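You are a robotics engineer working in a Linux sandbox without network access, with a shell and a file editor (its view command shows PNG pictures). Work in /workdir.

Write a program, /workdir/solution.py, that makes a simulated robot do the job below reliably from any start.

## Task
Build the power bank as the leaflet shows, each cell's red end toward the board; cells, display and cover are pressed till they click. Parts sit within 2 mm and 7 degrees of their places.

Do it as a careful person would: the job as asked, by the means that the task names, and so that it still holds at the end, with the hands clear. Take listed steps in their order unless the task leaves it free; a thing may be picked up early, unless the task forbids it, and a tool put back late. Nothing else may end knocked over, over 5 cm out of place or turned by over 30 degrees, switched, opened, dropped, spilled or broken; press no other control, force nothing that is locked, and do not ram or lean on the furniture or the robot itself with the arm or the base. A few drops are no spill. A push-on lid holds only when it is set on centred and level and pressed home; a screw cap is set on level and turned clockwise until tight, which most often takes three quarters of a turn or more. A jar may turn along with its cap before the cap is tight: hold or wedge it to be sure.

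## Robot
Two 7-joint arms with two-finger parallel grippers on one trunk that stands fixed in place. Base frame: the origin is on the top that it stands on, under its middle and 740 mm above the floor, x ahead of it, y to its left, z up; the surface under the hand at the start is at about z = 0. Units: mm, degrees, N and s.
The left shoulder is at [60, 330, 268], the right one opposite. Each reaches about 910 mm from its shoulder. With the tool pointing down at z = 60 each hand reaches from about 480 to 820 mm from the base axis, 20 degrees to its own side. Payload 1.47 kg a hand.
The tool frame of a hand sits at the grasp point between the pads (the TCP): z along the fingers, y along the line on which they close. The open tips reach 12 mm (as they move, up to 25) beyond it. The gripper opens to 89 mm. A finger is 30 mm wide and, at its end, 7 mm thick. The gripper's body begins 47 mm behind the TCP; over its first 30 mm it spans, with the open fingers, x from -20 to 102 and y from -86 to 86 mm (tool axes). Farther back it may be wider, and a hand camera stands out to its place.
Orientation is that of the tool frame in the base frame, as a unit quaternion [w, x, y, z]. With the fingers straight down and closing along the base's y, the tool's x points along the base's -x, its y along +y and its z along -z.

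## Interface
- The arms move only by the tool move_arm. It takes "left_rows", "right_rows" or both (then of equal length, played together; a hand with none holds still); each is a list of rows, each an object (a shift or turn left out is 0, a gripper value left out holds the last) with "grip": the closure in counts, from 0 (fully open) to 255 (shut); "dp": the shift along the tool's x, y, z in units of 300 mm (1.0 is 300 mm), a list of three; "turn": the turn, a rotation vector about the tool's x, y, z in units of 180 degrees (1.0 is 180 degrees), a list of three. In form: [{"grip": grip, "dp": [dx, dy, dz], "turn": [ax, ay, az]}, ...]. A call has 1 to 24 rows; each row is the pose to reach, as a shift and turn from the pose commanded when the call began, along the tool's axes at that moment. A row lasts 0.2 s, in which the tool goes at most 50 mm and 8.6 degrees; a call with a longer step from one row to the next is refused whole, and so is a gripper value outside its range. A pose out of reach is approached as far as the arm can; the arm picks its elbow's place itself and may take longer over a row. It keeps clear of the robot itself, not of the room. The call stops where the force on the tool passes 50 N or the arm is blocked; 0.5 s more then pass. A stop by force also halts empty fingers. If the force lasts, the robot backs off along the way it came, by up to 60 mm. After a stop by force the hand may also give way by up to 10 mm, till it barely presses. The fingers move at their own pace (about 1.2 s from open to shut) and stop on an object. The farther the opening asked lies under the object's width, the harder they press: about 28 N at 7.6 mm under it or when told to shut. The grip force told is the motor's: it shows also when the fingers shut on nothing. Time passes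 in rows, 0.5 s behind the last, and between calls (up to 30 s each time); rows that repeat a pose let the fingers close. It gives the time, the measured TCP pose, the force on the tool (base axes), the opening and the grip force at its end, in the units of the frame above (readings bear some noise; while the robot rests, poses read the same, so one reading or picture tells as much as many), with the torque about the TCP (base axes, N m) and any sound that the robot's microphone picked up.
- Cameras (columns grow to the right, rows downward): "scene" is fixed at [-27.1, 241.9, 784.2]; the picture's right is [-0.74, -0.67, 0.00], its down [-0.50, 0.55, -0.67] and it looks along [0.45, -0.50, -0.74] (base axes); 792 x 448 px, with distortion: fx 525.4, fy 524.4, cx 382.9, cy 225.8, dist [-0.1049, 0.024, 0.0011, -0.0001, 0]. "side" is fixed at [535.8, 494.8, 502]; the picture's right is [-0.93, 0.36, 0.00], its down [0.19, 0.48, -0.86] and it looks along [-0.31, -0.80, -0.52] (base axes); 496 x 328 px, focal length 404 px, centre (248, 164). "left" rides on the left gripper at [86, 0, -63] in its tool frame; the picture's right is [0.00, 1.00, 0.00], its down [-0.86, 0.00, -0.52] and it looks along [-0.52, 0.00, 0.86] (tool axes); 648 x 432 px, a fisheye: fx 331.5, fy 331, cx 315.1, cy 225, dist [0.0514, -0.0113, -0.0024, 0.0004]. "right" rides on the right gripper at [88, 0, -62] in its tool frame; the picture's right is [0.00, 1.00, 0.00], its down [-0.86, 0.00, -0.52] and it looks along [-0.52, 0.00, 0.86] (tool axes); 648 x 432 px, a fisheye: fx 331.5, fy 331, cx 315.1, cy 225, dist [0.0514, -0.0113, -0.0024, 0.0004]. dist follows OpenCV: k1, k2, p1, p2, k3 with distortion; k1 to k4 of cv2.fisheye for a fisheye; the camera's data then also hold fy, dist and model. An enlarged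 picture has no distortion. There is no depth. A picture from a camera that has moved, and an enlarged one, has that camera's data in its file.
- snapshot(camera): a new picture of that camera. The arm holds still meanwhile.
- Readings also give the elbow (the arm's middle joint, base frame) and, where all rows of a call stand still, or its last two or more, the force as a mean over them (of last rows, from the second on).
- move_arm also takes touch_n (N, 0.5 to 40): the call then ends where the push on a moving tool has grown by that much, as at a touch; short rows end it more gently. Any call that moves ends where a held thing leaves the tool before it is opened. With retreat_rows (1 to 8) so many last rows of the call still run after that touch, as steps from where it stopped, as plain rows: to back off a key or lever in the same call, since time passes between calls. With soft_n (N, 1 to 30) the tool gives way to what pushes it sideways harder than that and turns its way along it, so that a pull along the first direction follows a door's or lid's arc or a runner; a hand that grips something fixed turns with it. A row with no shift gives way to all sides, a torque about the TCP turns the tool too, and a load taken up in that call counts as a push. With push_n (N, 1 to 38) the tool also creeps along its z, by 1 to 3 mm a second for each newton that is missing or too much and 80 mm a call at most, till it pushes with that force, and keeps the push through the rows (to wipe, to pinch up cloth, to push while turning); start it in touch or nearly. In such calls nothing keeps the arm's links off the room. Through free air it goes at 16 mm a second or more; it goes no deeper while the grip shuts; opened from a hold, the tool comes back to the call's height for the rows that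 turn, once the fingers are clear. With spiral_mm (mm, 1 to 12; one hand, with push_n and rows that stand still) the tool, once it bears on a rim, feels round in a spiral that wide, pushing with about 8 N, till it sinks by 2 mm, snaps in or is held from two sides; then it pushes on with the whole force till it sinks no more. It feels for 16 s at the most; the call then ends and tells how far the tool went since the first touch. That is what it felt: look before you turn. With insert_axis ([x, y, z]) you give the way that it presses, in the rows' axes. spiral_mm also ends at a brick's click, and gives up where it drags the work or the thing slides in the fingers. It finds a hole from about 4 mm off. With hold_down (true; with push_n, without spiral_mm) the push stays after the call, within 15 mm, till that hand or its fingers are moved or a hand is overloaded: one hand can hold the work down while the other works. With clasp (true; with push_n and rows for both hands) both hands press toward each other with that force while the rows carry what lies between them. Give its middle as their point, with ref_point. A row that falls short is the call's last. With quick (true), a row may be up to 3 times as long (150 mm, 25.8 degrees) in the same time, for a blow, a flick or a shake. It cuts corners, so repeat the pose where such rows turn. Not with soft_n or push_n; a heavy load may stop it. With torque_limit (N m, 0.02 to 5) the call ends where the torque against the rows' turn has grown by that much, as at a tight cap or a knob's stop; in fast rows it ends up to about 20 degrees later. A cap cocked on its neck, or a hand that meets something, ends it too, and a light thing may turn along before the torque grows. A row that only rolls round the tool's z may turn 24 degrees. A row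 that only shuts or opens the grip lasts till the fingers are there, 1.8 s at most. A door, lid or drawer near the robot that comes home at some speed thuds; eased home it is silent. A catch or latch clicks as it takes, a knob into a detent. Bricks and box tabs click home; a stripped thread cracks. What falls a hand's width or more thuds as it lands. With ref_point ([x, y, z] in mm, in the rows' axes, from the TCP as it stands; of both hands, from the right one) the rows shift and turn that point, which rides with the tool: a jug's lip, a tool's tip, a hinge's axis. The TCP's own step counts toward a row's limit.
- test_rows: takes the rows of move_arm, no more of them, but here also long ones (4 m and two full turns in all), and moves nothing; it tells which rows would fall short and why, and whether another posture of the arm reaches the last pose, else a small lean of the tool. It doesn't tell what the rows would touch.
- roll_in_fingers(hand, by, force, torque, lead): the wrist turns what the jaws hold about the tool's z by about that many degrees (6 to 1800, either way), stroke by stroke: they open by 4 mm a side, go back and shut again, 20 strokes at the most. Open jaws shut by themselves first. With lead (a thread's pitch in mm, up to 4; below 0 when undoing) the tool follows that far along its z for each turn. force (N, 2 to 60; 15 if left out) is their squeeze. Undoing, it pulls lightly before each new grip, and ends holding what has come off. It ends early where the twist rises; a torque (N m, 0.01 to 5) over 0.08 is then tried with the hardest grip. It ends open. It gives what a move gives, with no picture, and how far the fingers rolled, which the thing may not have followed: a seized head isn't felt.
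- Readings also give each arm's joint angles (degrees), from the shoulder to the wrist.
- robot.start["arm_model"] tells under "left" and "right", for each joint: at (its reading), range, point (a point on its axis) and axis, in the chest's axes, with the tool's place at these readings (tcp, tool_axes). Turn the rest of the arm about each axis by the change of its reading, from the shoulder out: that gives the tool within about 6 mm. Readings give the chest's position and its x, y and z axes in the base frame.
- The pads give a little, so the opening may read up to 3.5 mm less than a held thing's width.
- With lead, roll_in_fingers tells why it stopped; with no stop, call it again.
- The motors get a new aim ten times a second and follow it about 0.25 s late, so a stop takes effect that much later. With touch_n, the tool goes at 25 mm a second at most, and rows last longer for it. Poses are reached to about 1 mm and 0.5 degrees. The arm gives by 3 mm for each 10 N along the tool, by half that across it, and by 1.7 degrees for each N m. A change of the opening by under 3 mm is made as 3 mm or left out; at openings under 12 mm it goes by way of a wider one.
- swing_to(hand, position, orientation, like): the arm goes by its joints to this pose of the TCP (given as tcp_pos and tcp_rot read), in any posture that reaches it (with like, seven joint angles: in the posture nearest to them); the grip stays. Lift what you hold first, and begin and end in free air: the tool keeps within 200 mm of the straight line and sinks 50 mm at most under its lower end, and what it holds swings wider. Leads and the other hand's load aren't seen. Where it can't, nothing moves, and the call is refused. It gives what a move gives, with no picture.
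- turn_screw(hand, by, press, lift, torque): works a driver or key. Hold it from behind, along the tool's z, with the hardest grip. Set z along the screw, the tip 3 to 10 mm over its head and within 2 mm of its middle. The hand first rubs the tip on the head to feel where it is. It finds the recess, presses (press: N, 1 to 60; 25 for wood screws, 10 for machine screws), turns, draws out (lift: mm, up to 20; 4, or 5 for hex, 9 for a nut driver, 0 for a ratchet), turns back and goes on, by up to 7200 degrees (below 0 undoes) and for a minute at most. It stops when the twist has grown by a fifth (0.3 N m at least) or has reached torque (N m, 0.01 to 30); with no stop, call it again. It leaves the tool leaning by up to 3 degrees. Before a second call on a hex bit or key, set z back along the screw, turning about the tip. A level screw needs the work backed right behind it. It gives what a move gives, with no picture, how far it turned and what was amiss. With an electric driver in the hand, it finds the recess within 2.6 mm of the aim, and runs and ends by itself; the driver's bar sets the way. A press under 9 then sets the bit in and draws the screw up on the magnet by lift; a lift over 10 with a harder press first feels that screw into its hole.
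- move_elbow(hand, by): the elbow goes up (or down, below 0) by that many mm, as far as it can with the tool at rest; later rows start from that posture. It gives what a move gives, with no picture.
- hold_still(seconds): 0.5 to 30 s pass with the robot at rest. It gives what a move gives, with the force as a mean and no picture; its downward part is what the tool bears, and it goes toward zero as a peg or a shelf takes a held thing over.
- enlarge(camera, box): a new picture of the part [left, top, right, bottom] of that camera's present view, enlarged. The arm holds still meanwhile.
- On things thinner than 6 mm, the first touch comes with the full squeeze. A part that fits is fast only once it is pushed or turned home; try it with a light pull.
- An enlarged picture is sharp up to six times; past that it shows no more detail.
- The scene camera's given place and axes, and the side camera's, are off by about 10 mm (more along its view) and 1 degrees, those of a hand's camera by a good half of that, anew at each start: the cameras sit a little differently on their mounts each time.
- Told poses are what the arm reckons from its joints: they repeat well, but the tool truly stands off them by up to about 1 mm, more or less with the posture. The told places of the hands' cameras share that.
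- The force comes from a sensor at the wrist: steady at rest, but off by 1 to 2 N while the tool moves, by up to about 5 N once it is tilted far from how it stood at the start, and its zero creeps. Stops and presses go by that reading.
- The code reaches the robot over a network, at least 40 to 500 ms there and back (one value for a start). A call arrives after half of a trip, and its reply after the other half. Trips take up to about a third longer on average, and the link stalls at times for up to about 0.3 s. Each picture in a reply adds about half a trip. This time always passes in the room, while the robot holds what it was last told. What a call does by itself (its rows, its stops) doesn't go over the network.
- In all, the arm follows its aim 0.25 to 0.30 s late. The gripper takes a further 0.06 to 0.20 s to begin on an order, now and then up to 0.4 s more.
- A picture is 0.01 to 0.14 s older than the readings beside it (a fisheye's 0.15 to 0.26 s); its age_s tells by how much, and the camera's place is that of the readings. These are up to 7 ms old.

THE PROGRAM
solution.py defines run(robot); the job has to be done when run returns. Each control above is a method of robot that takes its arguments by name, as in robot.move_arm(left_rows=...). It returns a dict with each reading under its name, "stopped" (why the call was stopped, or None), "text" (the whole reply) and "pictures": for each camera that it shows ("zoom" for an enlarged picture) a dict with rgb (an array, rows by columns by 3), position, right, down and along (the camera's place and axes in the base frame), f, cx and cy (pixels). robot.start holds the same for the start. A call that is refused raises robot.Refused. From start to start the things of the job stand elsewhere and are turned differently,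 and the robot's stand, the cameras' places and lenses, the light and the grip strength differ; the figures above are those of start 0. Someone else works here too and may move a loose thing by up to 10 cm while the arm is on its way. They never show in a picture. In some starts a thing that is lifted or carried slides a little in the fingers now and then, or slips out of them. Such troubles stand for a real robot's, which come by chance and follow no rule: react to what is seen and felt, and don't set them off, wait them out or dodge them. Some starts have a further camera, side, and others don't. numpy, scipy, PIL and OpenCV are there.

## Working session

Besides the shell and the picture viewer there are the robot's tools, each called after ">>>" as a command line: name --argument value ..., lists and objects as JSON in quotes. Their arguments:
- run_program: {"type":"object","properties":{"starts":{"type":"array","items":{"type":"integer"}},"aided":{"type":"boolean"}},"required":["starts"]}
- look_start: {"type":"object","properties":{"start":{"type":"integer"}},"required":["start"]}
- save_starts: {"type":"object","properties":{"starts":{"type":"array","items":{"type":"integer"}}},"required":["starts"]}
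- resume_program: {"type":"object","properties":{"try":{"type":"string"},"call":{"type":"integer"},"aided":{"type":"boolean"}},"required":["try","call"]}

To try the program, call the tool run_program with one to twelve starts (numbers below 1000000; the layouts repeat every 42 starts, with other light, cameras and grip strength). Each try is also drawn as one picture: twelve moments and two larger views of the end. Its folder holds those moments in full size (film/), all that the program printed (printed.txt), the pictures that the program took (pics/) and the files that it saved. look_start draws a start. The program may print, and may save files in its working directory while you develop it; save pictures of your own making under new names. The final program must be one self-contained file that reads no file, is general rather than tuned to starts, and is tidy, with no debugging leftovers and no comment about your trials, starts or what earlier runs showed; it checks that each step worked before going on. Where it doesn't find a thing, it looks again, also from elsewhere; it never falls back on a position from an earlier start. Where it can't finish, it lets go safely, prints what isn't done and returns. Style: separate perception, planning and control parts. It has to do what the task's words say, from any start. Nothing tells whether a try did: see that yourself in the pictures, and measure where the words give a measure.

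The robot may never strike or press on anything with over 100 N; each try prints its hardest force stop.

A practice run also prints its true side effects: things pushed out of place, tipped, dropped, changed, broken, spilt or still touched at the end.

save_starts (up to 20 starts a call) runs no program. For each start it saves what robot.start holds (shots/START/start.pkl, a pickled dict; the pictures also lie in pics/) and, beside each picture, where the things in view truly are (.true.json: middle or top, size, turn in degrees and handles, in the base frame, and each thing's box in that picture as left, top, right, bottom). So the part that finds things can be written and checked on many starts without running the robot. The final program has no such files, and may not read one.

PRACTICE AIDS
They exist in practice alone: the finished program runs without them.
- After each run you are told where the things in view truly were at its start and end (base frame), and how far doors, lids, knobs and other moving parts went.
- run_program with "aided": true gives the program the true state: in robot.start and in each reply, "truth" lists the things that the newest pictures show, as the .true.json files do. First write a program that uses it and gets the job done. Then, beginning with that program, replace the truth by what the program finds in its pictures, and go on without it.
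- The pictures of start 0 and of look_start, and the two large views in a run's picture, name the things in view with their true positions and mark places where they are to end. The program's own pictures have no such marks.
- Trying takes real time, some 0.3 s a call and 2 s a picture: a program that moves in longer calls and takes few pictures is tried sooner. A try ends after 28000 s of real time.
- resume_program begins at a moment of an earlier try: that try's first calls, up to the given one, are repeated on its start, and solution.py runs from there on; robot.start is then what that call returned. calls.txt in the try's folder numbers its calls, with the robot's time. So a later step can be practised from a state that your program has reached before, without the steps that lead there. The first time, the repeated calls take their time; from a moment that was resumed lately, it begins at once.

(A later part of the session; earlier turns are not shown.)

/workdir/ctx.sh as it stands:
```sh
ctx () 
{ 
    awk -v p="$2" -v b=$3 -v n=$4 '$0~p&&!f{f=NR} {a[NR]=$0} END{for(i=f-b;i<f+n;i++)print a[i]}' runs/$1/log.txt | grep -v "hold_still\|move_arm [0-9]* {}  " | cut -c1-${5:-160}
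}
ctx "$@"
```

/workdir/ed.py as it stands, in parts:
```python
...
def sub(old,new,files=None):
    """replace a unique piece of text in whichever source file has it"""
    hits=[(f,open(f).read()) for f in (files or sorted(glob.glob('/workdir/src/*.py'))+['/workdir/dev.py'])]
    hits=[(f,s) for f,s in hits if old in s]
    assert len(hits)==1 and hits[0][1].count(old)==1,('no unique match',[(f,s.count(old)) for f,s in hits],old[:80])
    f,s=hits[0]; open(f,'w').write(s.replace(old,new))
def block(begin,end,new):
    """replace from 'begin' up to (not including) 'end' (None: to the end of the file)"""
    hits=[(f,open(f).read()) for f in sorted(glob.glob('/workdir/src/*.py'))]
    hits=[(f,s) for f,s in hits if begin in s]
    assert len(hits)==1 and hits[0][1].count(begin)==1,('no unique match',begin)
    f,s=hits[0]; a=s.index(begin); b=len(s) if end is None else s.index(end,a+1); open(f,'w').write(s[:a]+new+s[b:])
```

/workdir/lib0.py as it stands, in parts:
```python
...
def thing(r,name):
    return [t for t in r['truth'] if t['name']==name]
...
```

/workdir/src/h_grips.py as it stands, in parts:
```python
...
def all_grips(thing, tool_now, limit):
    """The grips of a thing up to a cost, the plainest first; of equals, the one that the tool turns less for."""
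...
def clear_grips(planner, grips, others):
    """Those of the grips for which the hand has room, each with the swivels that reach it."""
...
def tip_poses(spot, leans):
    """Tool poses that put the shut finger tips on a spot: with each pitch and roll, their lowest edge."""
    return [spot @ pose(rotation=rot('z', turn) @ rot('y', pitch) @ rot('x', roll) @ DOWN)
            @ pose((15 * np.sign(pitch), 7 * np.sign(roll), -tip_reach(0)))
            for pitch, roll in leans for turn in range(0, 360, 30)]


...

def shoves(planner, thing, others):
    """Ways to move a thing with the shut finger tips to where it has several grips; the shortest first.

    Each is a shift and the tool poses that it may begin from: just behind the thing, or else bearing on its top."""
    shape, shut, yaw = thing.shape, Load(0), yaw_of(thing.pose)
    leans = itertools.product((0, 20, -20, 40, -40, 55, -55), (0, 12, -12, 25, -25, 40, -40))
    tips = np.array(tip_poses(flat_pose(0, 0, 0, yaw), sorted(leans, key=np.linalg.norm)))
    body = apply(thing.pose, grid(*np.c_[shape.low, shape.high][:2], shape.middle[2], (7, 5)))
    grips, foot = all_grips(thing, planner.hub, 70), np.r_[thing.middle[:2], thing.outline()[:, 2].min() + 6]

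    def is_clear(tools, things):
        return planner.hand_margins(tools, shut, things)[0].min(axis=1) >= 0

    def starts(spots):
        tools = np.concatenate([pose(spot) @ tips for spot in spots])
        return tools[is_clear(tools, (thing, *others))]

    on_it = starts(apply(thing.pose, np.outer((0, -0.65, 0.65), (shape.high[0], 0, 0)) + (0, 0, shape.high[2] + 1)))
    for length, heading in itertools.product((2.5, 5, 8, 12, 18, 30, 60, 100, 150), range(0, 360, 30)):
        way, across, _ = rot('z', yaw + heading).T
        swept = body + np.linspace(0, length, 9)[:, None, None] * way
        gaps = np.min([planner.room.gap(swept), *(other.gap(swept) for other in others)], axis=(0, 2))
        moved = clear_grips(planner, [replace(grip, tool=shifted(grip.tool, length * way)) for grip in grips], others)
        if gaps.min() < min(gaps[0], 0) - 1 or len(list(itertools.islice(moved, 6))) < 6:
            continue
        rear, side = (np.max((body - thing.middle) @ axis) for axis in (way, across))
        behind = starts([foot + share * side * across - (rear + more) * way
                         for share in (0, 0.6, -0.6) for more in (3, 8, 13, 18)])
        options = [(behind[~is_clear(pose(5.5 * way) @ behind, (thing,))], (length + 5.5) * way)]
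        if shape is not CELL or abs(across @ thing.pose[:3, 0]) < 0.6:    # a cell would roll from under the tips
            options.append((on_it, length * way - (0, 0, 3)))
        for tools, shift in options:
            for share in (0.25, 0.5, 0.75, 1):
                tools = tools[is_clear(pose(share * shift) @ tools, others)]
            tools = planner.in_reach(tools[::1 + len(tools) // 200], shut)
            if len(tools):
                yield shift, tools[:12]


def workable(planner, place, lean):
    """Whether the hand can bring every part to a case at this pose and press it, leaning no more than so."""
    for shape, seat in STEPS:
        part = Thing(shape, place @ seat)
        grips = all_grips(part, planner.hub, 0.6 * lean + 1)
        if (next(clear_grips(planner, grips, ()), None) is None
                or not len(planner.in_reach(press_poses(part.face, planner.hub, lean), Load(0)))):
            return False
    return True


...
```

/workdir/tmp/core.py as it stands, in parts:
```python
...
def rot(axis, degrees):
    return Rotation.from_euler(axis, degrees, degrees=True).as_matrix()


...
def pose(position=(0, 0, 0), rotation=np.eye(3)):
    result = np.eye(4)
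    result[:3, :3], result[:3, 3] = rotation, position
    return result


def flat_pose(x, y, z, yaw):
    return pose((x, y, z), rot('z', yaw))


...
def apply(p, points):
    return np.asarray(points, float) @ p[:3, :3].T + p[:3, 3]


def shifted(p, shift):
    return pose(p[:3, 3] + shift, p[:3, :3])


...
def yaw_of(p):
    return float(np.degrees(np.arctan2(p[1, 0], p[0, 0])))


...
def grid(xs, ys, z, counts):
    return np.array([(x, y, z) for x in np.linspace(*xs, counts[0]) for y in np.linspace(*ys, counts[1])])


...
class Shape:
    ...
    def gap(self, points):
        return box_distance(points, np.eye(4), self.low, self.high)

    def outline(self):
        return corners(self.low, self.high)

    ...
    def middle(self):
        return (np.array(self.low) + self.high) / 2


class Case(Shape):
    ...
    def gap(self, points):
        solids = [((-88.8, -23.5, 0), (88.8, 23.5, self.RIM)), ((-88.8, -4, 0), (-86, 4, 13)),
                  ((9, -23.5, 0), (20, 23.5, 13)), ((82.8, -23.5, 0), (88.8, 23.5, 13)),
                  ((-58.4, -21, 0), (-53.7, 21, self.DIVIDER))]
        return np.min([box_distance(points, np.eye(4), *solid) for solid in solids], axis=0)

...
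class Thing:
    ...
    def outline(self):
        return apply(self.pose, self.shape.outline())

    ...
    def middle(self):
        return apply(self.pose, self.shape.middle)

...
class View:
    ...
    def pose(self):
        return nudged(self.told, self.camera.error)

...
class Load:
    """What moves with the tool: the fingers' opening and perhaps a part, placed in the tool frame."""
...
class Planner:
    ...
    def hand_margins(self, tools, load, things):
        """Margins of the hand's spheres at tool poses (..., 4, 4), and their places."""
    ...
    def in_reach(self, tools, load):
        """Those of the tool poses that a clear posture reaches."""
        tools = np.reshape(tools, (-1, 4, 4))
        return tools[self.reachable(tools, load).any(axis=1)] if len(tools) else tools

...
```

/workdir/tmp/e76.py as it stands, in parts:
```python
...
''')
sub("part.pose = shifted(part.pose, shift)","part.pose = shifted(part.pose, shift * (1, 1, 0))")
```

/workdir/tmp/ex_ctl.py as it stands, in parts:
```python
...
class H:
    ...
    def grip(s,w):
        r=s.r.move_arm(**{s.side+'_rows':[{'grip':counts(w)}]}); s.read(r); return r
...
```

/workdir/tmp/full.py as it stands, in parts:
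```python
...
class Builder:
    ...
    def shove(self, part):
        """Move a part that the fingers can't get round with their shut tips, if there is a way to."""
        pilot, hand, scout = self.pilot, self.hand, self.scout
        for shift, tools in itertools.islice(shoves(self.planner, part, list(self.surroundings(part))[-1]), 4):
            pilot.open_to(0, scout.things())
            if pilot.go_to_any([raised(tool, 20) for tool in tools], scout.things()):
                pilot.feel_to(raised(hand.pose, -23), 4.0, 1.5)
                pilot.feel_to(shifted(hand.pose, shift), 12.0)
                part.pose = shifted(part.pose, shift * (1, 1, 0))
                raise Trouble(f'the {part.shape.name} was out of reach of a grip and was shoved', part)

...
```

```bash
cd /workdir && cp -r src tmp/src_e76 && cat > tmp/e77.py <<'EOF'
from ed import *
block("def shoves(planner, thing, others):", "def workable(planner, place, lean):", '''def shoves(planner, thing, others):
    """Ways to push a thing with the shut finger tips to where it has several grips; the shortest first.

    Each is a shift and the tool poses, just behind the thing, that it may begin from."""
    shape, shut, yaw = thing.shape, Load(0), yaw_of(thing.pose)
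    leans = itertools.product((0, 20, -20, 40, -40, 55, -55), (0, 12, -12, 25, -25, 40, -40))
    tips = np.array(tip_poses(flat_pose(0, 0, 0, yaw), sorted(leans, key=np.linalg.norm)))
    body = apply(thing.pose, grid(*np.c_[shape.low, shape.high][:2], shape.middle[2], (7, 5)))
    grips, foot = all_grips(thing, planner.hub, 70), np.r_[thing.middle[:2], thing.outline()[:, 2].min() + 6]

    def is_clear(tools, things):
        return planner.hand_margins(tools, shut, things)[0].min(axis=1) >= 0

    for length, heading in itertools.product((2.5, 5, 8, 12, 18, 30, 60, 100, 150), range(0, 360, 30)):
        way, across, _ = rot('z', yaw + heading).T
        swept = body + np.linspace(0, length, 9)[:, None, None] * way
        gaps = np.min([planner.room.gap(swept), *(other.gap(swept) for other in others)], axis=(0, 2))
        moved = clear_grips(planner, [replace(grip, tool=shifted(grip.tool, length * way)) for grip in grips], others)
        if gaps.min() < min(gaps[0], 0) - 1 or len(list(itertools.islice(moved, 6))) < 6:
            continue
        rear, side = (np.max((body - thing.middle) @ axis) for axis in (way, across))
        tools = np.concatenate([pose(foot + share * side * across - (rear + more) * way) @ tips
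                                for share in (0, 0.6, -0.6) for more in (3, 8, 13, 18)])
        tools, shift = tools[is_clear(tools, (thing, *others))], (length + 5.5) * way
        tools = tools[~is_clear(pose(5.5 * way) @ tools, (thing,))]
        for share in (0.25, 0.5, 0.75, 1):
            tools = tools[is_clear(pose(share * shift) @ tools, others)]
        tools = planner.in_reach(tools[::1 + len(tools) // 200], shut)
        if len(tools):
            yield shift, tools[:12]


''')
sub("part.pose = shifted(part.pose, shift * (1, 1, 0))", "part.pose = shifted(part.pose, shift)")
EOF
cat ed.py; PYTHONPATH=. python3 tmp/e77.py && sh build.sh && sed -n '/^def shoves/,/^def workable/p' src/h_grips.py | tail -12
```

```text
import glob
def sub(old,new,files=None):
    """replace a unique piece of text in whichever source file has it"""
    hits=[(f,open(f).read()) for f in (files or sorted(glob.glob('/workdir/src/*.py'))+['/workdir/dev.py'])]
    hits=[(f,s) for f,s in hits if old in s]
    assert len(hits)==1 and hits[0][1].count(old)==1,('no unique match',[(f,s.count(old)) for f,s in hits],old[:80])
    f,s=hits[0]; open(f,'w').write(s.replace(old,new))
def block(begin,end,new):
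    """replace from 'begin' up to (not including) 'end' (None: to the end of the file)"""
    hits=[(f,open(f).read()) for f in sorted(glob.glob('/workdir/src/*.py'))]
    hits=[(f,s) for f,s in hits if begin in s]
    assert len(hits)==1 and hits[0][1].count(begin)==1,('no unique match',begin)
    f,s=hits[0]; a=s.index(begin); b=len(s) if end is None else s.index(end,a+1); open(f,'w').write(s[:a]+new+s[b:])
        tools = np.concatenate([pose(foot + share * side * across - (rear + more) * way) @ tips
                                for share in (0, 0.6, -0.6) for more in (3, 8, 13, 18)])
        tools, shift = tools[is_clear(tools, (thing, *others))], (length + 5.5) * way
        tools = tools[~is_clear(pose(5.5 * way) @ tools, (thing,))]
        for share in (0.25, 0.5, 0.75, 1):
            tools = tools[is_clear(pose(share * shift) @ tools, others)]
        tools = planner.in_reach(tools[::1 + len(tools) // 200], shut)
        if len(tools):
            yield shift, tools[:12]


def workable(planner, place, lean):
```

>>> run_program --starts '[101,108,109,110,111,112,113,114]'

```text
start 101: the program ran to its end; ended at 456 s after 291 calls; force stops 0; side effects: none; picture: runs/062_start101/film.png
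truly, at the start (base frame, mm): power bank case middle [325.0, -134.0, 10.0], turned 81.0 degrees; charger board middle [298.0, 36.0, 14.0], turned -70.0 degrees; purple cell middle [437.0, -56.0, 12.0], turned 22.0 degrees; purple cell middle [197.0, -276.0, 9.0], turned -168.0 degrees; purple cell middle [183.0, -200.0, 9.0], turned 104.0 degrees; purple cell middle [557.0, -402.0, 9.0], turned 80.0 degrees; charge display middle [368.0, 61.0, 14.0], turned -70.0 degrees; power bank cover middle [421.0, -252.0, 10.0], turned -76.0 degrees; power bank leaflet middle [601.0, -142.0, 133.0], turned -91.0 degrees; small parts mat middle [330.0, 48.0, 5.0], turned -70.0 degrees; scrap tray middle [349.0, 213.0, 11.0], turned -90.0 degrees; black work mat middle [354.0, -138.0, 2.0], turned -90.0 degrees; cell mat middle [349.0, -323.0, 4.0], turned -90.0 degrees; orange phone leaflet middle [583.0, 398.0, 133.0], turned -90.0 degrees
truly, at the end (base frame, mm): power bank case middle [328.0, -133.0, 9.0], turned 81.0 degrees; charger board middle [316.0, -203.0, 14.0], turned 81.0 degrees; purple cell middle [336.0, -155.0, 14.0], turned 81.0 degrees; purple cell middle [347.0, -85.0, 14.0], turned 81.0 degrees; purple cell middle [314.0, -152.0, 14.0], turned 81.0 degrees; purple cell middle [325.0, -82.0, 14.0], turned 81.0 degrees; charge display middle [317.0, -199.0, 19.0], turned 80.0 degrees; power bank cover middle [328.0, -133.0, 20.0], turned 81.0 degrees; black work mat middle [355.0, -138.0, 2.0], turned -90.0 degrees; small parts mat middle [330.0, 48.0, 5.0], turned -70.0 degrees; power bank leaflet middle [601.0, -142.0, 133.0], turned -91.0 degrees; scrap tray middle [349.0, 213.0, 11.0], turned -90.0 degrees; cell mat middle [349.0, -323.0, 4.0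], turned -90.0 degrees; phone cover middle [319.0, 398.0, 29.0], turned -90.0 degrees; orange phone leaflet middle [583.0, 398.0, 133.0], turned -90.0 degrees; blue battery middle [379.0, 590.0, 14.0], turned -90.0 degrees
The power bank is built.
calls 291 pictures 76 cpu 63

start 108: the program ran to its end; ended at 449 s after 311 calls; force stops 0; side effects: none; picture: runs/062_start108/film.png
truly, at the start (base frame, mm): power bank case middle [314.0, -132.0, 10.0], turned -87.0 degrees; charger board middle [250.0, 62.0, 14.0], turned -85.0 degrees; purple cell middle [189.0, -62.0, 9.0], turned 129.0 degrees; purple cell middle [186.0, -306.0, 9.0], turned 41.0 degrees; purple cell middle [395.0, -412.0, 9.0], turned -92.0 degrees; purple cell middle [277.0, -280.0, 12.0], turned 174.0 degrees; charge display middle [324.0, 69.0, 14.0], turned -85.0 degrees; power bank cover middle [408.0, -107.0, 10.0], turned -87.0 degrees; power bank leaflet middle [599.0, -150.0, 133.0], turned -92.0 degrees; black work mat middle [356.0, -130.0, 2.0], turned -87.0 degrees; small parts mat middle [284.0, 65.0, 5.0], turned -85.0 degrees; cell mat middle [349.0, -323.0, 4.0], turned -90.0 degrees; scrap tray middle [349.0, 213.0, 11.0], turned -90.0 degrees; orange phone leaflet middle [583.0, 398.0, 133.0], turned -90.0 degrees
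truly, at the end (base frame, mm): power bank case middle [316.0, -130.0, 9.0], turned -87.0 degrees; charger board middle [312.0, -59.0, 14.0], turned -87.0 degrees; purple cell middle [304.0, -110.0, 14.0], turned -87.0 degrees; purple cell middle [308.0, -181.0, 14.0], turned -87.0 degrees; purple cell middle [330.0, -179.0, 14.0], turned -87.0 degrees; purple cell middle [326.0, -109.0, 14.0], turned -87.0 degrees; charge display middle [313.0, -63.0, 19.0], turned -86.0 degrees; power bank cover middle [316.0, -130.0, 20.0], turned -87.0 degrees; black work mat middle [356.0, -129.0, 2.0], turned -87.0 degrees; small parts mat middle [284.0, 65.0, 5.0], turned -85.0 degrees; power bank leaflet middle [599.0, -150.0, 133.0], turned -92.0 degrees; scrap tray middle [349.0, 213.0, 11.0], turned -90.0 degrees; cell mat middle [349.0, -323.0, 4.0], turned -90.0 degrees; phone cover middle [319.0, 398.0, 29.0], turned -90.0 degrees; orange phone leaflet middle [583.0, 398.0, 133.0], turned -90.0 degrees; blue battery middle [379.0, 590.0, 14.0], turned -90.0 degrees
cell: the cell is not seen where it was
The power bank is built.
calls 311 pictures 80 cpu 62

start 109: the program ran to its end; ended at 501 s after 281 calls; force stops 0; side effects: none; picture: runs/062_start109/film.png
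truly, at the start (base frame, mm): power bank case middle [277.0, -71.0, 9.0], turned 156.0 degrees; charger board middle [383.0, 77.0, 14.0], turned -82.0 degrees; purple cell middle [443.0, -436.0, 9.0], turned 15.0 degrees; purple cell middle [255.0, -421.0, 9.0], turned -107.0 degrees; purple cell middle [221.0, -184.0, 9.0], turned 74.0 degrees; purple cell middle [149.0, -179.0, 9.0], turned 93.0 degrees; charge display middle [457.0, 87.0, 14.0], turned -82.0 degrees; power bank cover middle [473.0, -112.0, 10.0], turned -73.0 degrees; small parts mat middle [417.0, 81.0, 5.0], turned -82.0 degrees; cell mat middle [399.0, -323.0, 4.0], turned -90.0 degrees; power bank leaflet middle [643.0, -128.0, 133.0], turned -91.0 degrees; black work mat middle [404.0, -138.0, 2.0], turned -90.0 degrees; scrap tray middle [399.0, 213.0, 11.0], turned -90.0 degrees
truly, at the end (base frame, mm): power bank case middle [278.0, -69.0, 9.0], turned 157.0 degrees; charger board middle [343.0, -97.0, 14.0], turned 157.0 degrees; purple cell middle [227.0, -59.0, 12.0], turned 157.0 degrees; purple cell middle [236.0, -39.0, 12.0], turned 157.0 degrees; purple cell middle [301.0, -67.0, 14.0], turned 157.0 degrees; purple cell middle [293.0, -87.0, 13.0], turned 156.0 degrees; charge display middle [339.0, -95.0, 19.0], turned 156.0 degrees; power bank cover middle [278.0, -69.0, 19.0], turned 157.0 degrees; black work mat middle [404.0, -138.0, 2.0], turned -90.0 degrees; small parts mat middle [417.0, 81.0, 5.0], turned -82.0 degrees; power bank leaflet middle [643.0, -128.0, 133.0], turned -91.0 degrees; scrap tray middle [399.0, 213.0, 11.0], turned -90.0 degrees; cell mat middle [399.0, -323.0, 4.0], turned -90.0 degrees; phone cover middle [369.0, 398.0, 29.0], turned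 -90.0 degrees; blue battery middle [429.0, 590.0, 14.0], turned -90.0 degrees; green parts mat middle [389.0, 590.0, 5.0], turned -90.0 degrees
The power bank is built.
calls 281 pictures 75 cpu 64

start 110: the program ran to its end; ended at 674 s after 396 calls; force stops 0; side effects: none; picture: runs/062_start110/film.png
truly, at the start (base frame, mm): power bank case middle [362.0, -138.0, 10.0], turned -90.0 degrees; charger board middle [346.0, 60.0, 14.0], turned -108.0 degrees; purple cell middle [251.0, -174.0, 9.0], turned 122.0 degrees; purple cell middle [371.0, -484.0, 9.0], turned 13.0 degrees; purple cell middle [117.0, -165.0, 9.0], turned -3.0 degrees; purple cell middle [300.0, -256.0, 11.0], turned 59.0 degrees; charge display middle [417.0, 37.0, 14.0], turned -108.0 degrees; power bank cover middle [435.0, -119.0, 10.0], turned 93.0 degrees; small parts mat middle [379.0, 49.0, 5.0], turned -108.0 degrees; cell mat middle [393.0, -372.0, 4.0], turned -108.0 degrees; scrap tray middle [399.0, 213.0, 11.0], turned -90.0 degrees; black work mat middle [404.0, -138.0, 2.0], turned -90.0 degrees; power bank leaflet middle [647.0, -118.0, 133.0], turned -90.0 degrees; phone cover middle [369.0, 398.0, 29.0], turned -90.0 degrees
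truly, at the end (base frame, mm): power bank case middle [363.0, -138.0, 9.0], turned -90.0 degrees; charger board middle [363.0, -66.0, 14.0], turned -90.0 degrees; purple cell middle [352.0, -117.0, 14.0], turned -90.0 degrees; purple cell middle [374.0, -188.0, 14.0], turned -89.0 degrees; purple cell middle [352.0, -188.0, 14.0], turned -90.0 degrees; purple cell middle [374.0, -117.0, 14.0], turned -89.0 degrees; charge display middle [363.0, -70.0, 19.0], turned -90.0 degrees; power bank cover middle [363.0, -138.0, 20.0], turned -90.0 degrees; small parts mat middle [379.0, 49.0, 5.0], turned -108.0 degrees; black work mat middle [404.0, -138.0, 2.0], turned -90.0 degrees; power bank leaflet middle [647.0, -118.0, 133.0], turned -90.0 degrees; scrap tray middle [399.0, 213.0, 11.0], turned -90.0 degrees; phone cover middle [369.0, 398.0, 29.0], turned -90.0 degrees; cell mat middle [393.0, -372.0, 4.0], turned -108.0 degrees; blue battery middle [429.0, 590.0, 14.0], turned -90.0 degrees; green parts mat middle [389.0, 590.0, 5.0], turned -90.0 degrees
cell: the cell slipped out of the fingers
cell: the fingers shut at 58 mm, not on the cell
cell: the fingers shut at 57 mm, not on the cell
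cell: the cell was out of reach of a grip and was shoved
cell: the fingers shut at 58 mm, not on the cell
cell: the fingers shut at 58 mm, not on the cell
cover: the cover slipped out of the fingers
The power bank is built.
calls 396 pictures 91 cpu 148

start 111: the program ran to its end; ended at 467 s after 347 calls; force stops 0; side effects: none; picture: runs/062_start111/film.png
truly, at the start (base frame, mm): power bank case middle [346.0, -135.0, 10.0], turned -92.0 degrees; charger board middle [314.0, 51.0, 14.0], turned -66.0 degrees; purple cell middle [412.0, -368.0, 12.0], turned 91.0 degrees; purple cell middle [240.0, -275.0, 9.0], turned -90.0 degrees; purple cell middle [245.0, -85.0, 9.0], turned 56.0 degrees; purple cell middle [459.0, -396.0, 11.0], turned 77.0 degrees; charge display middle [382.0, 81.0, 14.0], turned -66.0 degrees; power bank cover middle [438.0, -139.0, 10.0], turned -92.0 degrees; cell mat middle [415.0, -341.0, 4.0], turned -88.0 degrees; power bank leaflet middle [645.0, -81.0, 133.0], turned -92.0 degrees; small parts mat middle [346.0, 64.0, 5.0], turned -66.0 degrees; black work mat middle [388.0, -137.0, 2.0], turned -92.0 degrees; scrap tray middle [399.0, 213.0, 11.0], turned -90.0 degrees
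truly, at the end (base frame, mm): power bank case middle [348.0, -133.0, 9.0], turned -93.0 degrees; charger board middle [352.0, -62.0, 14.0], turned -93.0 degrees; purple cell middle [335.0, -183.0, 14.0], turned -93.0 degrees; purple cell middle [361.0, -113.0, 14.0], turned -93.0 degrees; purple cell middle [338.0, -112.0, 14.0], turned -93.0 degrees; purple cell middle [357.0, -184.0, 14.0], turned -93.0 degrees; charge display middle [351.0, -66.0, 19.0], turned -94.0 degrees; power bank cover middle [348.0, -133.0, 20.0], turned -93.0 degrees; black work mat middle [388.0, -136.0, 2.0], turned -92.0 degrees; small parts mat middle [346.0, 64.0, 5.0], turned -66.0 degrees; power bank leaflet middle [645.0, -81.0, 133.0], turned -92.0 degrees; scrap tray middle [399.0, 213.0, 11.0], turned -90.0 degrees; cell mat middle [415.0, -341.0, 4.0], turned -88.0 degrees; phone cover middle [369.0, 398.0, 29.0], turned -90.0 degrees; blue battery middle [429.0, 590.0, 14.0], turned -90.0 degrees; green parts mat middle [389.0, 590.0, 5.0], turned -90.0 degrees
display: the display slipped out of the fingers
cell: there is no clear way
cell: there is no clear way
cell: the cell slipped out of the fingers
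cell: the cell slipped out of the fingers
The power bank is built.
calls 347 pictures 101 cpu 71

start 112: the program ran to its end; ended at 521 s after 340 calls; force stops 0; side effects: none; picture: runs/062_start112/film.png
truly, at the start (base frame, mm): power bank case middle [336.0, -114.0, 10.0], turned -99.0 degrees; charger board middle [339.0, 86.0, 14.0], turned -114.0 degrees; purple cell middle [460.0, -443.0, 9.0], turned 162.0 degrees; purple cell middle [258.0, -101.0, 9.0], turned -96.0 degrees; purple cell middle [330.0, -428.0, 9.0], turned -43.0 degrees; purple cell middle [193.0, -189.0, 9.0], turned -81.0 degrees; charge display middle [406.0, 55.0, 14.0], turned -114.0 degrees; power bank cover middle [461.0, -121.0, 10.0], turned -69.0 degrees; black work mat middle [404.0, -138.0, 2.0], turned -90.0 degrees; small parts mat middle [370.0, 72.0, 5.0], turned -114.0 degrees; power bank leaflet middle [636.0, -118.0, 133.0], turned -88.0 degrees; cell mat middle [399.0, -323.0, 4.0], turned -90.0 degrees; scrap tray middle [399.0, 213.0, 11.0], turned -90.0 degrees
truly, at the end (base frame, mm): power bank case middle [339.0, -113.0, 9.0], turned -99.0 degrees; charger board middle [349.0, -42.0, 14.0], turned -99.0 degrees; purple cell middle [342.0, -164.0, 14.0], turned -100.0 degrees; purple cell middle [331.0, -90.0, 14.0], turned -98.0 degrees; purple cell middle [320.0, -160.0, 14.0], turned -99.0 degrees; purple cell middle [353.0, -94.0, 14.0], turned -99.0 degrees; charge display middle [349.0, -47.0, 19.0], turned -99.0 degrees; power bank cover middle [339.0, -113.0, 20.0], turned -99.0 degrees; black work mat middle [405.0, -137.0, 2.0], turned -90.0 degrees; small parts mat middle [370.0, 72.0, 5.0], turned -114.0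 degrees; power bank leaflet middle [636.0, -118.0, 133.0], turned -88.0 degrees; scrap tray middle [399.0, 213.0, 11.0], turned -90.0 degrees; cell mat middle [399.0, -323.0, 4.0], turned -90.0 degrees; phone cover middle [369.0, 398.0, 29.0], turned -90.0 degrees; blue battery middle [429.0, 590.0, 14.0], turned -90.0 degrees; green parts mat middle [389.0, 590.0, 5.0], turned -90.0 degrees
cell: there is no clear way
cell: there is no clear way
cell: there is no clear way
cell: there is no clear way
cell: the cell is not seen where it was
cell: the cell slipped out of the fingers
The power bank is built.
calls 340 pictures 89 cpu 73

start 113: the program ran to its end; ended at 652 s after 320 calls; force stops 0; side effects: none; picture: runs/062_start113/film.png
truly, at the start (base frame, mm): power bank case middle [203.0, -129.0, 7.0], turned -45.0 degrees; charger board middle [302.0, 72.0, 14.0], turned -109.0 degrees; purple cell middle [458.0, -266.0, 9.0], turned 174.0 degrees; purple cell middle [260.0, -319.0, 9.0], turned -18.0 degrees; purple cell middle [346.0, -428.0, 9.0], turned -46.0 degrees; purple cell middle [541.0, -401.0, 9.0], turned -134.0 degrees; charge display middle [371.0, 48.0, 14.0], turned -109.0 degrees; power bank cover middle [454.0, -138.0, 10.0], turned -90.0 degrees; power bank leaflet middle [641.0, -107.0, 133.0], turned -87.0 degrees; black work mat middle [404.0, -138.0, 2.0], turned -90.0 degrees; small parts mat middle [334.0, 61.0, 5.0], turned -109.0 degrees; cell mat middle [399.0, -323.0, 4.0], turned -90.0 degrees; scrap tray middle [399.0, 213.0, 11.0], turned -90.0 degrees
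truly, at the end (base frame, mm): power bank case middle [202.0, -126.0, 7.0], turned -46.0 degrees; charger board middle [152.0, -75.0, 11.0], turned -46.0 degrees; purple cell middle [195.0, -103.0, 11.0], turned -46.0 degrees; purple cell middle [179.0, -119.0, 11.0], turned -46.0 degrees; purple cell middle [245.0, -154.0, 11.0], turned -46.0 degrees; purple cell middle [229.0, -169.0, 11.0], turned -46.0 degrees; charge display middle [155.0, -78.0, 16.0], turned -46.0 degrees; power bank cover middle [202.0, -126.0, 17.0], turned -45.0 degrees; small parts mat middle [334.0, 61.0, 5.0], turned -109.0 degrees; black work mat middle [404.0, -138.0, 2.0], turned -90.0 degrees; power bank leaflet middle [641.0, -107.0, 133.0], turned -87.0 degrees; scrap tray middle [399.0, 213.0, 11.0], turned -90.0 degrees; cell mat middle [399.0, -323.0, 4.0], turned -90.0 degrees; phone cover middle [369.0, 398.0, 29.0], turned -90.0 degrees; blue battery middle [429.0, 590.0, 14.0], turned -90.0 degrees; green parts mat middle [389.0, 590.0, 5.0], turned -90.0 degrees
cell: the cell slipped out of the fingers
The power bank is built.
calls 320 pictures 78 cpu 84

start 114: the program ran to its end; ended at 517 s after 337 calls; force stops 0; side effects: none; picture: runs/062_start114/film.png
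truly, at the start (base frame, mm): power bank case middle [294.0, -51.0, 9.0], turned -10.0 degrees; charger board middle [302.0, 82.0, 14.0], turned -84.0 degrees; purple cell middle [514.0, -303.0, 9.0], turned 92.0 degrees; purple cell middle [335.0, -139.0, 12.0], turned -34.0 degrees; purple cell middle [214.0, -153.0, 9.0], turned 160.0 degrees; purple cell middle [162.0, -300.0, 9.0], turned -169.0 degrees; charge display middle [375.0, 89.0, 14.0], turned -84.0 degrees; power bank cover middle [454.0, -138.0, 10.0], turned -90.0 degrees; small parts mat middle [336.0, 85.0, 5.0], turned -84.0 degrees; cell mat middle [399.0, -323.0, 4.0], turned -90.0 degrees; scrap tray middle [399.0, 213.0, 11.0], turned -90.0 degrees; black work mat middle [404.0, -138.0, 2.0], turned -90.0 degrees; power bank leaflet middle [644.0, -115.0, 133.0], turned -92.0 degrees
truly, at the end (base frame, mm): power bank case middle [299.0, -49.0, 9.0], turned -10.0 degrees; charger board middle [229.0, -37.0, 11.0], turned -10.0 degrees; purple cell middle [350.0, -47.0, 15.0], turned -10.0 degrees; purple cell middle [276.0, -56.0, 13.0], turned -11.0 degrees; purple cell middle [280.0, -34.0, 13.0], turned -11.0 degrees; purple cell middle [346.0, -69.0, 15.0], turned -10.0 degrees; charge display middle [233.0, -38.0, 16.0], turned -9.0 degrees; power bank cover middle [299.0, -49.0, 19.0], turned -11.0 degrees; black work mat middle [404.0, -138.0, 2.0], turned -90.0 degrees; small parts mat middle [336.0, 85.0, 5.0], turned -84.0 degrees; power bank leaflet middle [644.0, -115.0, 133.0], turned -92.0 degrees; scrap tray middle [399.0, 213.0, 11.0], turned -90.0 degrees; cell mat middle [399.0, -323.0, 4.0], turned -90.0 degrees; phone cover middle [369.0, 398.0, 29.0], turned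 -90.0 degrees; blue battery middle [429.0, 590.0, 14.0], turned -90.0 degrees; green parts mat middle [389.0, 590.0, 5.0], turned -90.0 degrees
cell: the cell lies askew
cell: the cell lies askew
The power bank is built.
calls 337 pictures 85 cpu 69
```

```bash
cd /workdir && bash ctx.sh 062_start110 "shut at 58" 22 3 | cut -c1-175 | head -70
```

```text
< press_home 0.6s 
> fetch cell
> plan cell(370.2 -484.0 9.2 | 0.0 0.0 13.2)
< plan 0.1s None
> shift cell(370.2 -484.0 9.2 | 0.0 0.0 13.2)
> plan cell(370.2 -484.0 9.2 | 0.0 0.0 13.2)
< plan 5.2s cost 76 open 78.0 swing True (369.9 -469.5 26.4 | 180.0 -50.0 -88.8)
  #225 swing_to 0 {}  [334.6 -49.8 100.3] w 0.0 F [ 0.3 -0.4  0.2]   [ 65  -3 -20 143  -1  39   1] [ 66.  -3. -20. 143.  -1.  39.   1.]
  #226 move_arm 1 {} grip 32 [334.6 -49.8 100.3] w 77.5 F [ 0.2 -0.3 -0.2]    
  fit p61 refit cell span 3 q 0.84 n 171 (370.9 -484.1 9.0 | 0.0 0.0 13.3) d [ 0.6 -0.3 -0.2 -0.   0.   0.1]
  fit p61 refit cell span 3 q 0.83 n 171 (370.8 -484.1 9.0 | -0.0 0.5 13.2) d [ 0.6 -0.3 -0.2  0.   0.5 -0. ]
> plan cell(370.9 -484.1 9.0 | 0.0 0.0 13.3)
< plan 0.5s cost 76 open 78.0 swing False (370.5 -469.7 26.3 | 180.0 -50.0 -88.7)
  #233 move_arm 9 {'touch_n': 4.0}  [ 369.9 -469.    26.3] w 77.5 F [-1.4  0.7  0.6]   [ 32  13 -32 153 -73  46 157] 
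  #234 move_arm 1 {} grip 95 [ 371.7 -466.2   27.7] w 58.1 F [-0.6  5.7  4.5]    
  #235 move_arm 1 {} grip 32 [ 372.  -464.9   28.4] w 78.0 F [-2.   0.2  0. ]    
!! cell: the fingers shut at 58 mm, not on the cell
> review
```

```bash
cd /workdir && bash ctx.sh 062_start112 "no clear way" 10 2 | cut -c1-175 | head -80
```

```text
  fit p37 refit_held cell span 2 q 0.72 n 207 (328.8 -91.1 43.2 | -0.1 -0.7 -98.9) d [ 0.5  0.  -0.7 -0.  -0.9  0. ]
  fit p37 refit_held cell span 2 q 0.72 n 207 (328.8 -91.1 43.2 | -0.1 -0.7 -98.9) d [ 0.5  0.  -0.7 -0.  -0.9  0. ]
  fit p37 refit_held cell span 5 q 0.72 n 207 (328.8 -91.1 43.3 | -0.1 -0.7 -98.9) d [ 0.5  0.  -0.7 -0.  -0.9  0. ]
  fit p37 refit_held cell span 5 q 0.72 n 207 (328.8 -91.1 43.2 | -0.1 -0.7 -98.9) d [  0.6   0.   -0.6  -0.  -12.9   0. ]
  fit p37 refit_held cell span 5 q 0.72 n 207 (328.8 -91.1 43.2 | -0.1 -0.7 -98.9) d [ 0.3  0.  -0.8  0.  11.1  0. ]
  fit p37 refit_held cell span 5 q 0.72 n 207 (328.8 -91.1 43.2 | -0.1 -0.7 -98.9) d [  0.7   0.   -0.4  -0.  -25.9   0. ]
  fit p37 refit_held cell span 5 q 0.42 n 171 (330.0 -83.3 45.4 | -0.1 -8.1 -99.0) d [-6.1 -0.   4.4 -0.  16.7 -0.1]
  fit p37 refit_held cell span 10 q 0.72 n 207 (328.8 -91.1 43.2 | -0.1 -0.7 -98.9) d [ 0.5  0.  -0.7 -0.  -0.9  0. ]
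  fit p38 refit case span 3 q 0.79 n 349 (336.7 -112.6 2.9 | -0.0 0.1 -99.1) d [-0.4  0.1 -0.  -0.   0.  -0.1]
  fit p38 refit case span 3 q 0.79 n 349 (336.7 -112.6 2.9 | -0.1 0.1 -99.1) d [-0.4  0.1 -0.1 -0.1  0.1 -0.1]
!! cell: there is no clear way
```

```bash
cd /workdir && cat ctx.sh; grep -v "  fit" runs/062_start112/log.txt | grep -n "no clear way" ; grep -v "  fit" runs/062_start112/log.txt | awk '/no clear way/{c++} {a[NR]=$0} c==1&&!s{s=NR} END{for(i=s-12;i<s+50;i++)print a[i]}' | cut -c1-165
```

```text
ctx () 
{ 
    awk -v p="$2" -v b=$3 -v n=$4 '$0~p&&!f{f=NR} {a[NR]=$0} END{for(i=f-b;i<f+n;i++)print a[i]}' runs/$1/log.txt | grep -v "hold_still\|move_arm [0-9]* {}  " | cut -c1-${5:-160}
}
ctx "$@"
127:!! cell: there is no clear way
136:!! cell: there is no clear way
144:!! cell: there is no clear way
169:!! cell: there is no clear way
  #114 move_arm 5 {}  [ 259.  -100.7   86.9] w 28.8 F [-0.1 -0.2 -0.1]    
  #115 hold_still 0 {}  [ 259.3 -101.2   86.8] w 28.8 F [ 0.  -0.4 -0.1]    
> plan cell(258.8 -99.6 9.8 | 0.0 0.8 -96.3)
< plan 0.3s cost 0 open 29.4 swing False (258.7 -99.9 30.3 | 180.0 -0.8 83.7)
  #117 move_arm 4 {}  [ 258.8 -100.3   52. ] w 28.8 F [0.1 0.3 0. ]    
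  #118 move_arm 9 {'touch_n': 4.0}  [259.8 -99.7  30.3] w 28.8 F [-0.1  0.2  0. ]   [-17 -14  73 162  33  25 -58] 
  #119 move_arm 1 {} grip 228 [259.6 -99.7  30.2] w 18.0 F [0.3 0.3 0.3]    
  #120 move_arm 3 {}  [259.3 -99.6  52.3] w 18.0 F [ 0.1 -0.3 -0.6]    
< fetch 1.3s 
> place cell
  #121 move_arm 4 {}  [329.1 -90.3  64.5] w 18.0 F [ 0.   0.1 -0.4]    
  #122 hold_still 0 {}  [328.9 -90.4  64.4] w 18.0 F [-0.2  0.2 -0.5]    
!! cell: there is no clear way
  #125 move_arm 3 {}  [328.9 -90.2  86.5] w 18.0 F [ 0.  -0.3 -0.6]    
> review
  #126 move_arm 1 {}  [331.5 -77.3 112.3] w 18.0 F [ 0.2  0.1 -0.5]    
  #127 hold_still 0 {}  [331.1 -77.3 111.5] w 18.0 F [-0.1 -0.4 -0.2]    
< review 0.9s 
> place cell
  #129 move_arm 2 {}  [329.6 -90.4  65. ] w 18.0 F [-0.4  0.1 -0.8]    
  #130 hold_still 0 {}  [329.6 -90.3  65.1] w 18.0 F [-0.2  0.1 -0.5]    
!! cell: there is no clear way
> review
  #133 move_arm 5 {}  [324.3 -78.2 112.3] w 18.0 F [ 0.   0.1 -1. ]    
  #134 hold_still 0 {}  [324.3 -78.  112.1] w 18.0 F [-0.1  0.  -0.8]    
< review 0.8s 
> place cell
  #136 move_arm 5 {}  [329.2 -91.   65. ] w 18.0 F [ 0.1 -0.1 -0.4]    
  #137 hold_still 0 {}  [329.4 -90.8  65.1] w 18.0 F [-0.1  0.3 -0.4]    
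!! cell: there is no clear way
> review
  #140 move_arm 10 {}  [ 413.3 -372.4  106.9] w 18.0 F [-0.3 -0.1  0.3]   [-44 -13  38 150  12  41 -95] 
  #141 move_arm 10 {}  [ 340.7 -163.3  110.6] w 18.0 F [-0.1  1.  -0.8]   [-15 -29  43 161  52  42 -91] 
  #142 move_arm 2 {}  [ 323.5 -113.2  110.8] w 18.0 F [ 0.5  0.1 -0.4]    
  #143 hold_still 0 {}  [ 323.9 -113.2  110.4] w 18.0 F [ 0.3  0.6 -0.3]    
< review 1.1s 
> place cell
  #145 move_arm 5 {}  [329.8 -89.6  64.7] w 18.0 F [ 0.4  0.2 -0.1]    
  #146 hold_still 0 {}  [329.7 -89.7  64.7] w 18.0 F [ 0.   0.  -0.4]    
  #149 move_arm 2 {}  [328.8 -90.   50.5] w 18.0 F [ 0.1  0.3 -0.4]    
  #150 hold_still 0 {}  [328.9 -90.   50.6] w 18.0 F [ 0.2  0.2 -0.2]    
  #153 move_arm 2 {}  [329.2 -89.9  46.4] w 18.0 F [0.3 0.  0.1]    
  #154 move_arm 3 {'touch_n': 4.0}  [329.4 -89.6  42.2] w 18.0 F [ 0.1  0.6 -0.1]    
  #155 move_arm 1 {} grip 189 [329.4 -89.7  42.2] w 23.2 F [0.  0.2 0.1]    
  #156 move_arm 6 {}  [329.7 -90.6  87. ] w 23.2 F [0.  0.1 0. ]    
  #157 hold_still 0 {}  [329.6 -90.7  86.8] w 23.2 F [0.  0.2 0. ]    
rests_on cell [-2.  -0.1  7.6  0.   0.   0.3] True
< place 3.5s 
rests_on cell [-2.  -0.1  7.6  0.   0.   0.3] True
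> press_home cell(329.4 -89.9 21.5 | -0.1 0.3 -98.7)
  #160 move_arm 1 {} grip 255 [329.6 -90.7  86.8] w 0.0 F [0.1 0.3 0.2]    
  #161 move_arm 1 {}  [328.4 -92.   66.5] w 0.0 F [0.2 0.  0.2]    
  #162 move_arm 2 {}  [329.  -91.5  57.8] w 0.0 F [-0.1 -0.1  0.2]    
  #163 move_arm 13 {'touch_n': 15}  [329.6 -91.3  47.4] w 0.0 F [-0.3 -0.1  3.2] snap stopped in row 11 (right hand): the force on the tool change [-51 -10  96 151  
!! cell: there is no clear way
> review
  #164 move_arm 1 {} grip 0 [328.4 -92.1  46.6] w 88.8 F [ 0.3 -0.4  0.3]    
  #165 move_arm 10 {}  [ 387.9 -210.2  113.3] w 88.8 F [-0.3  0.4  0. ]   [-41 -25  62 149  31  47 -37] 
  #166 move_arm 10 {}  [ 412.8 -372.6  148.3] w 88.8 F [-0.1  0.4  0.1]   [-67 -29  58 146  30  55  -2] 
  #167 move_arm 10 {}  [341.4 -97.6 146.5] w 88.8 F [-0.3  0.2  0.4]   [-38 -47  71 142  49  67  30] 
  #168 move_arm 2 {}  [341.7 -97.1 112.6] w 88.8 F [0.1 0.7 0.2]    
  #169 hold_still 0 {}  [341.9 -97.1 112.9] w 88.8 F [0.4 0.4 0.1]    
```

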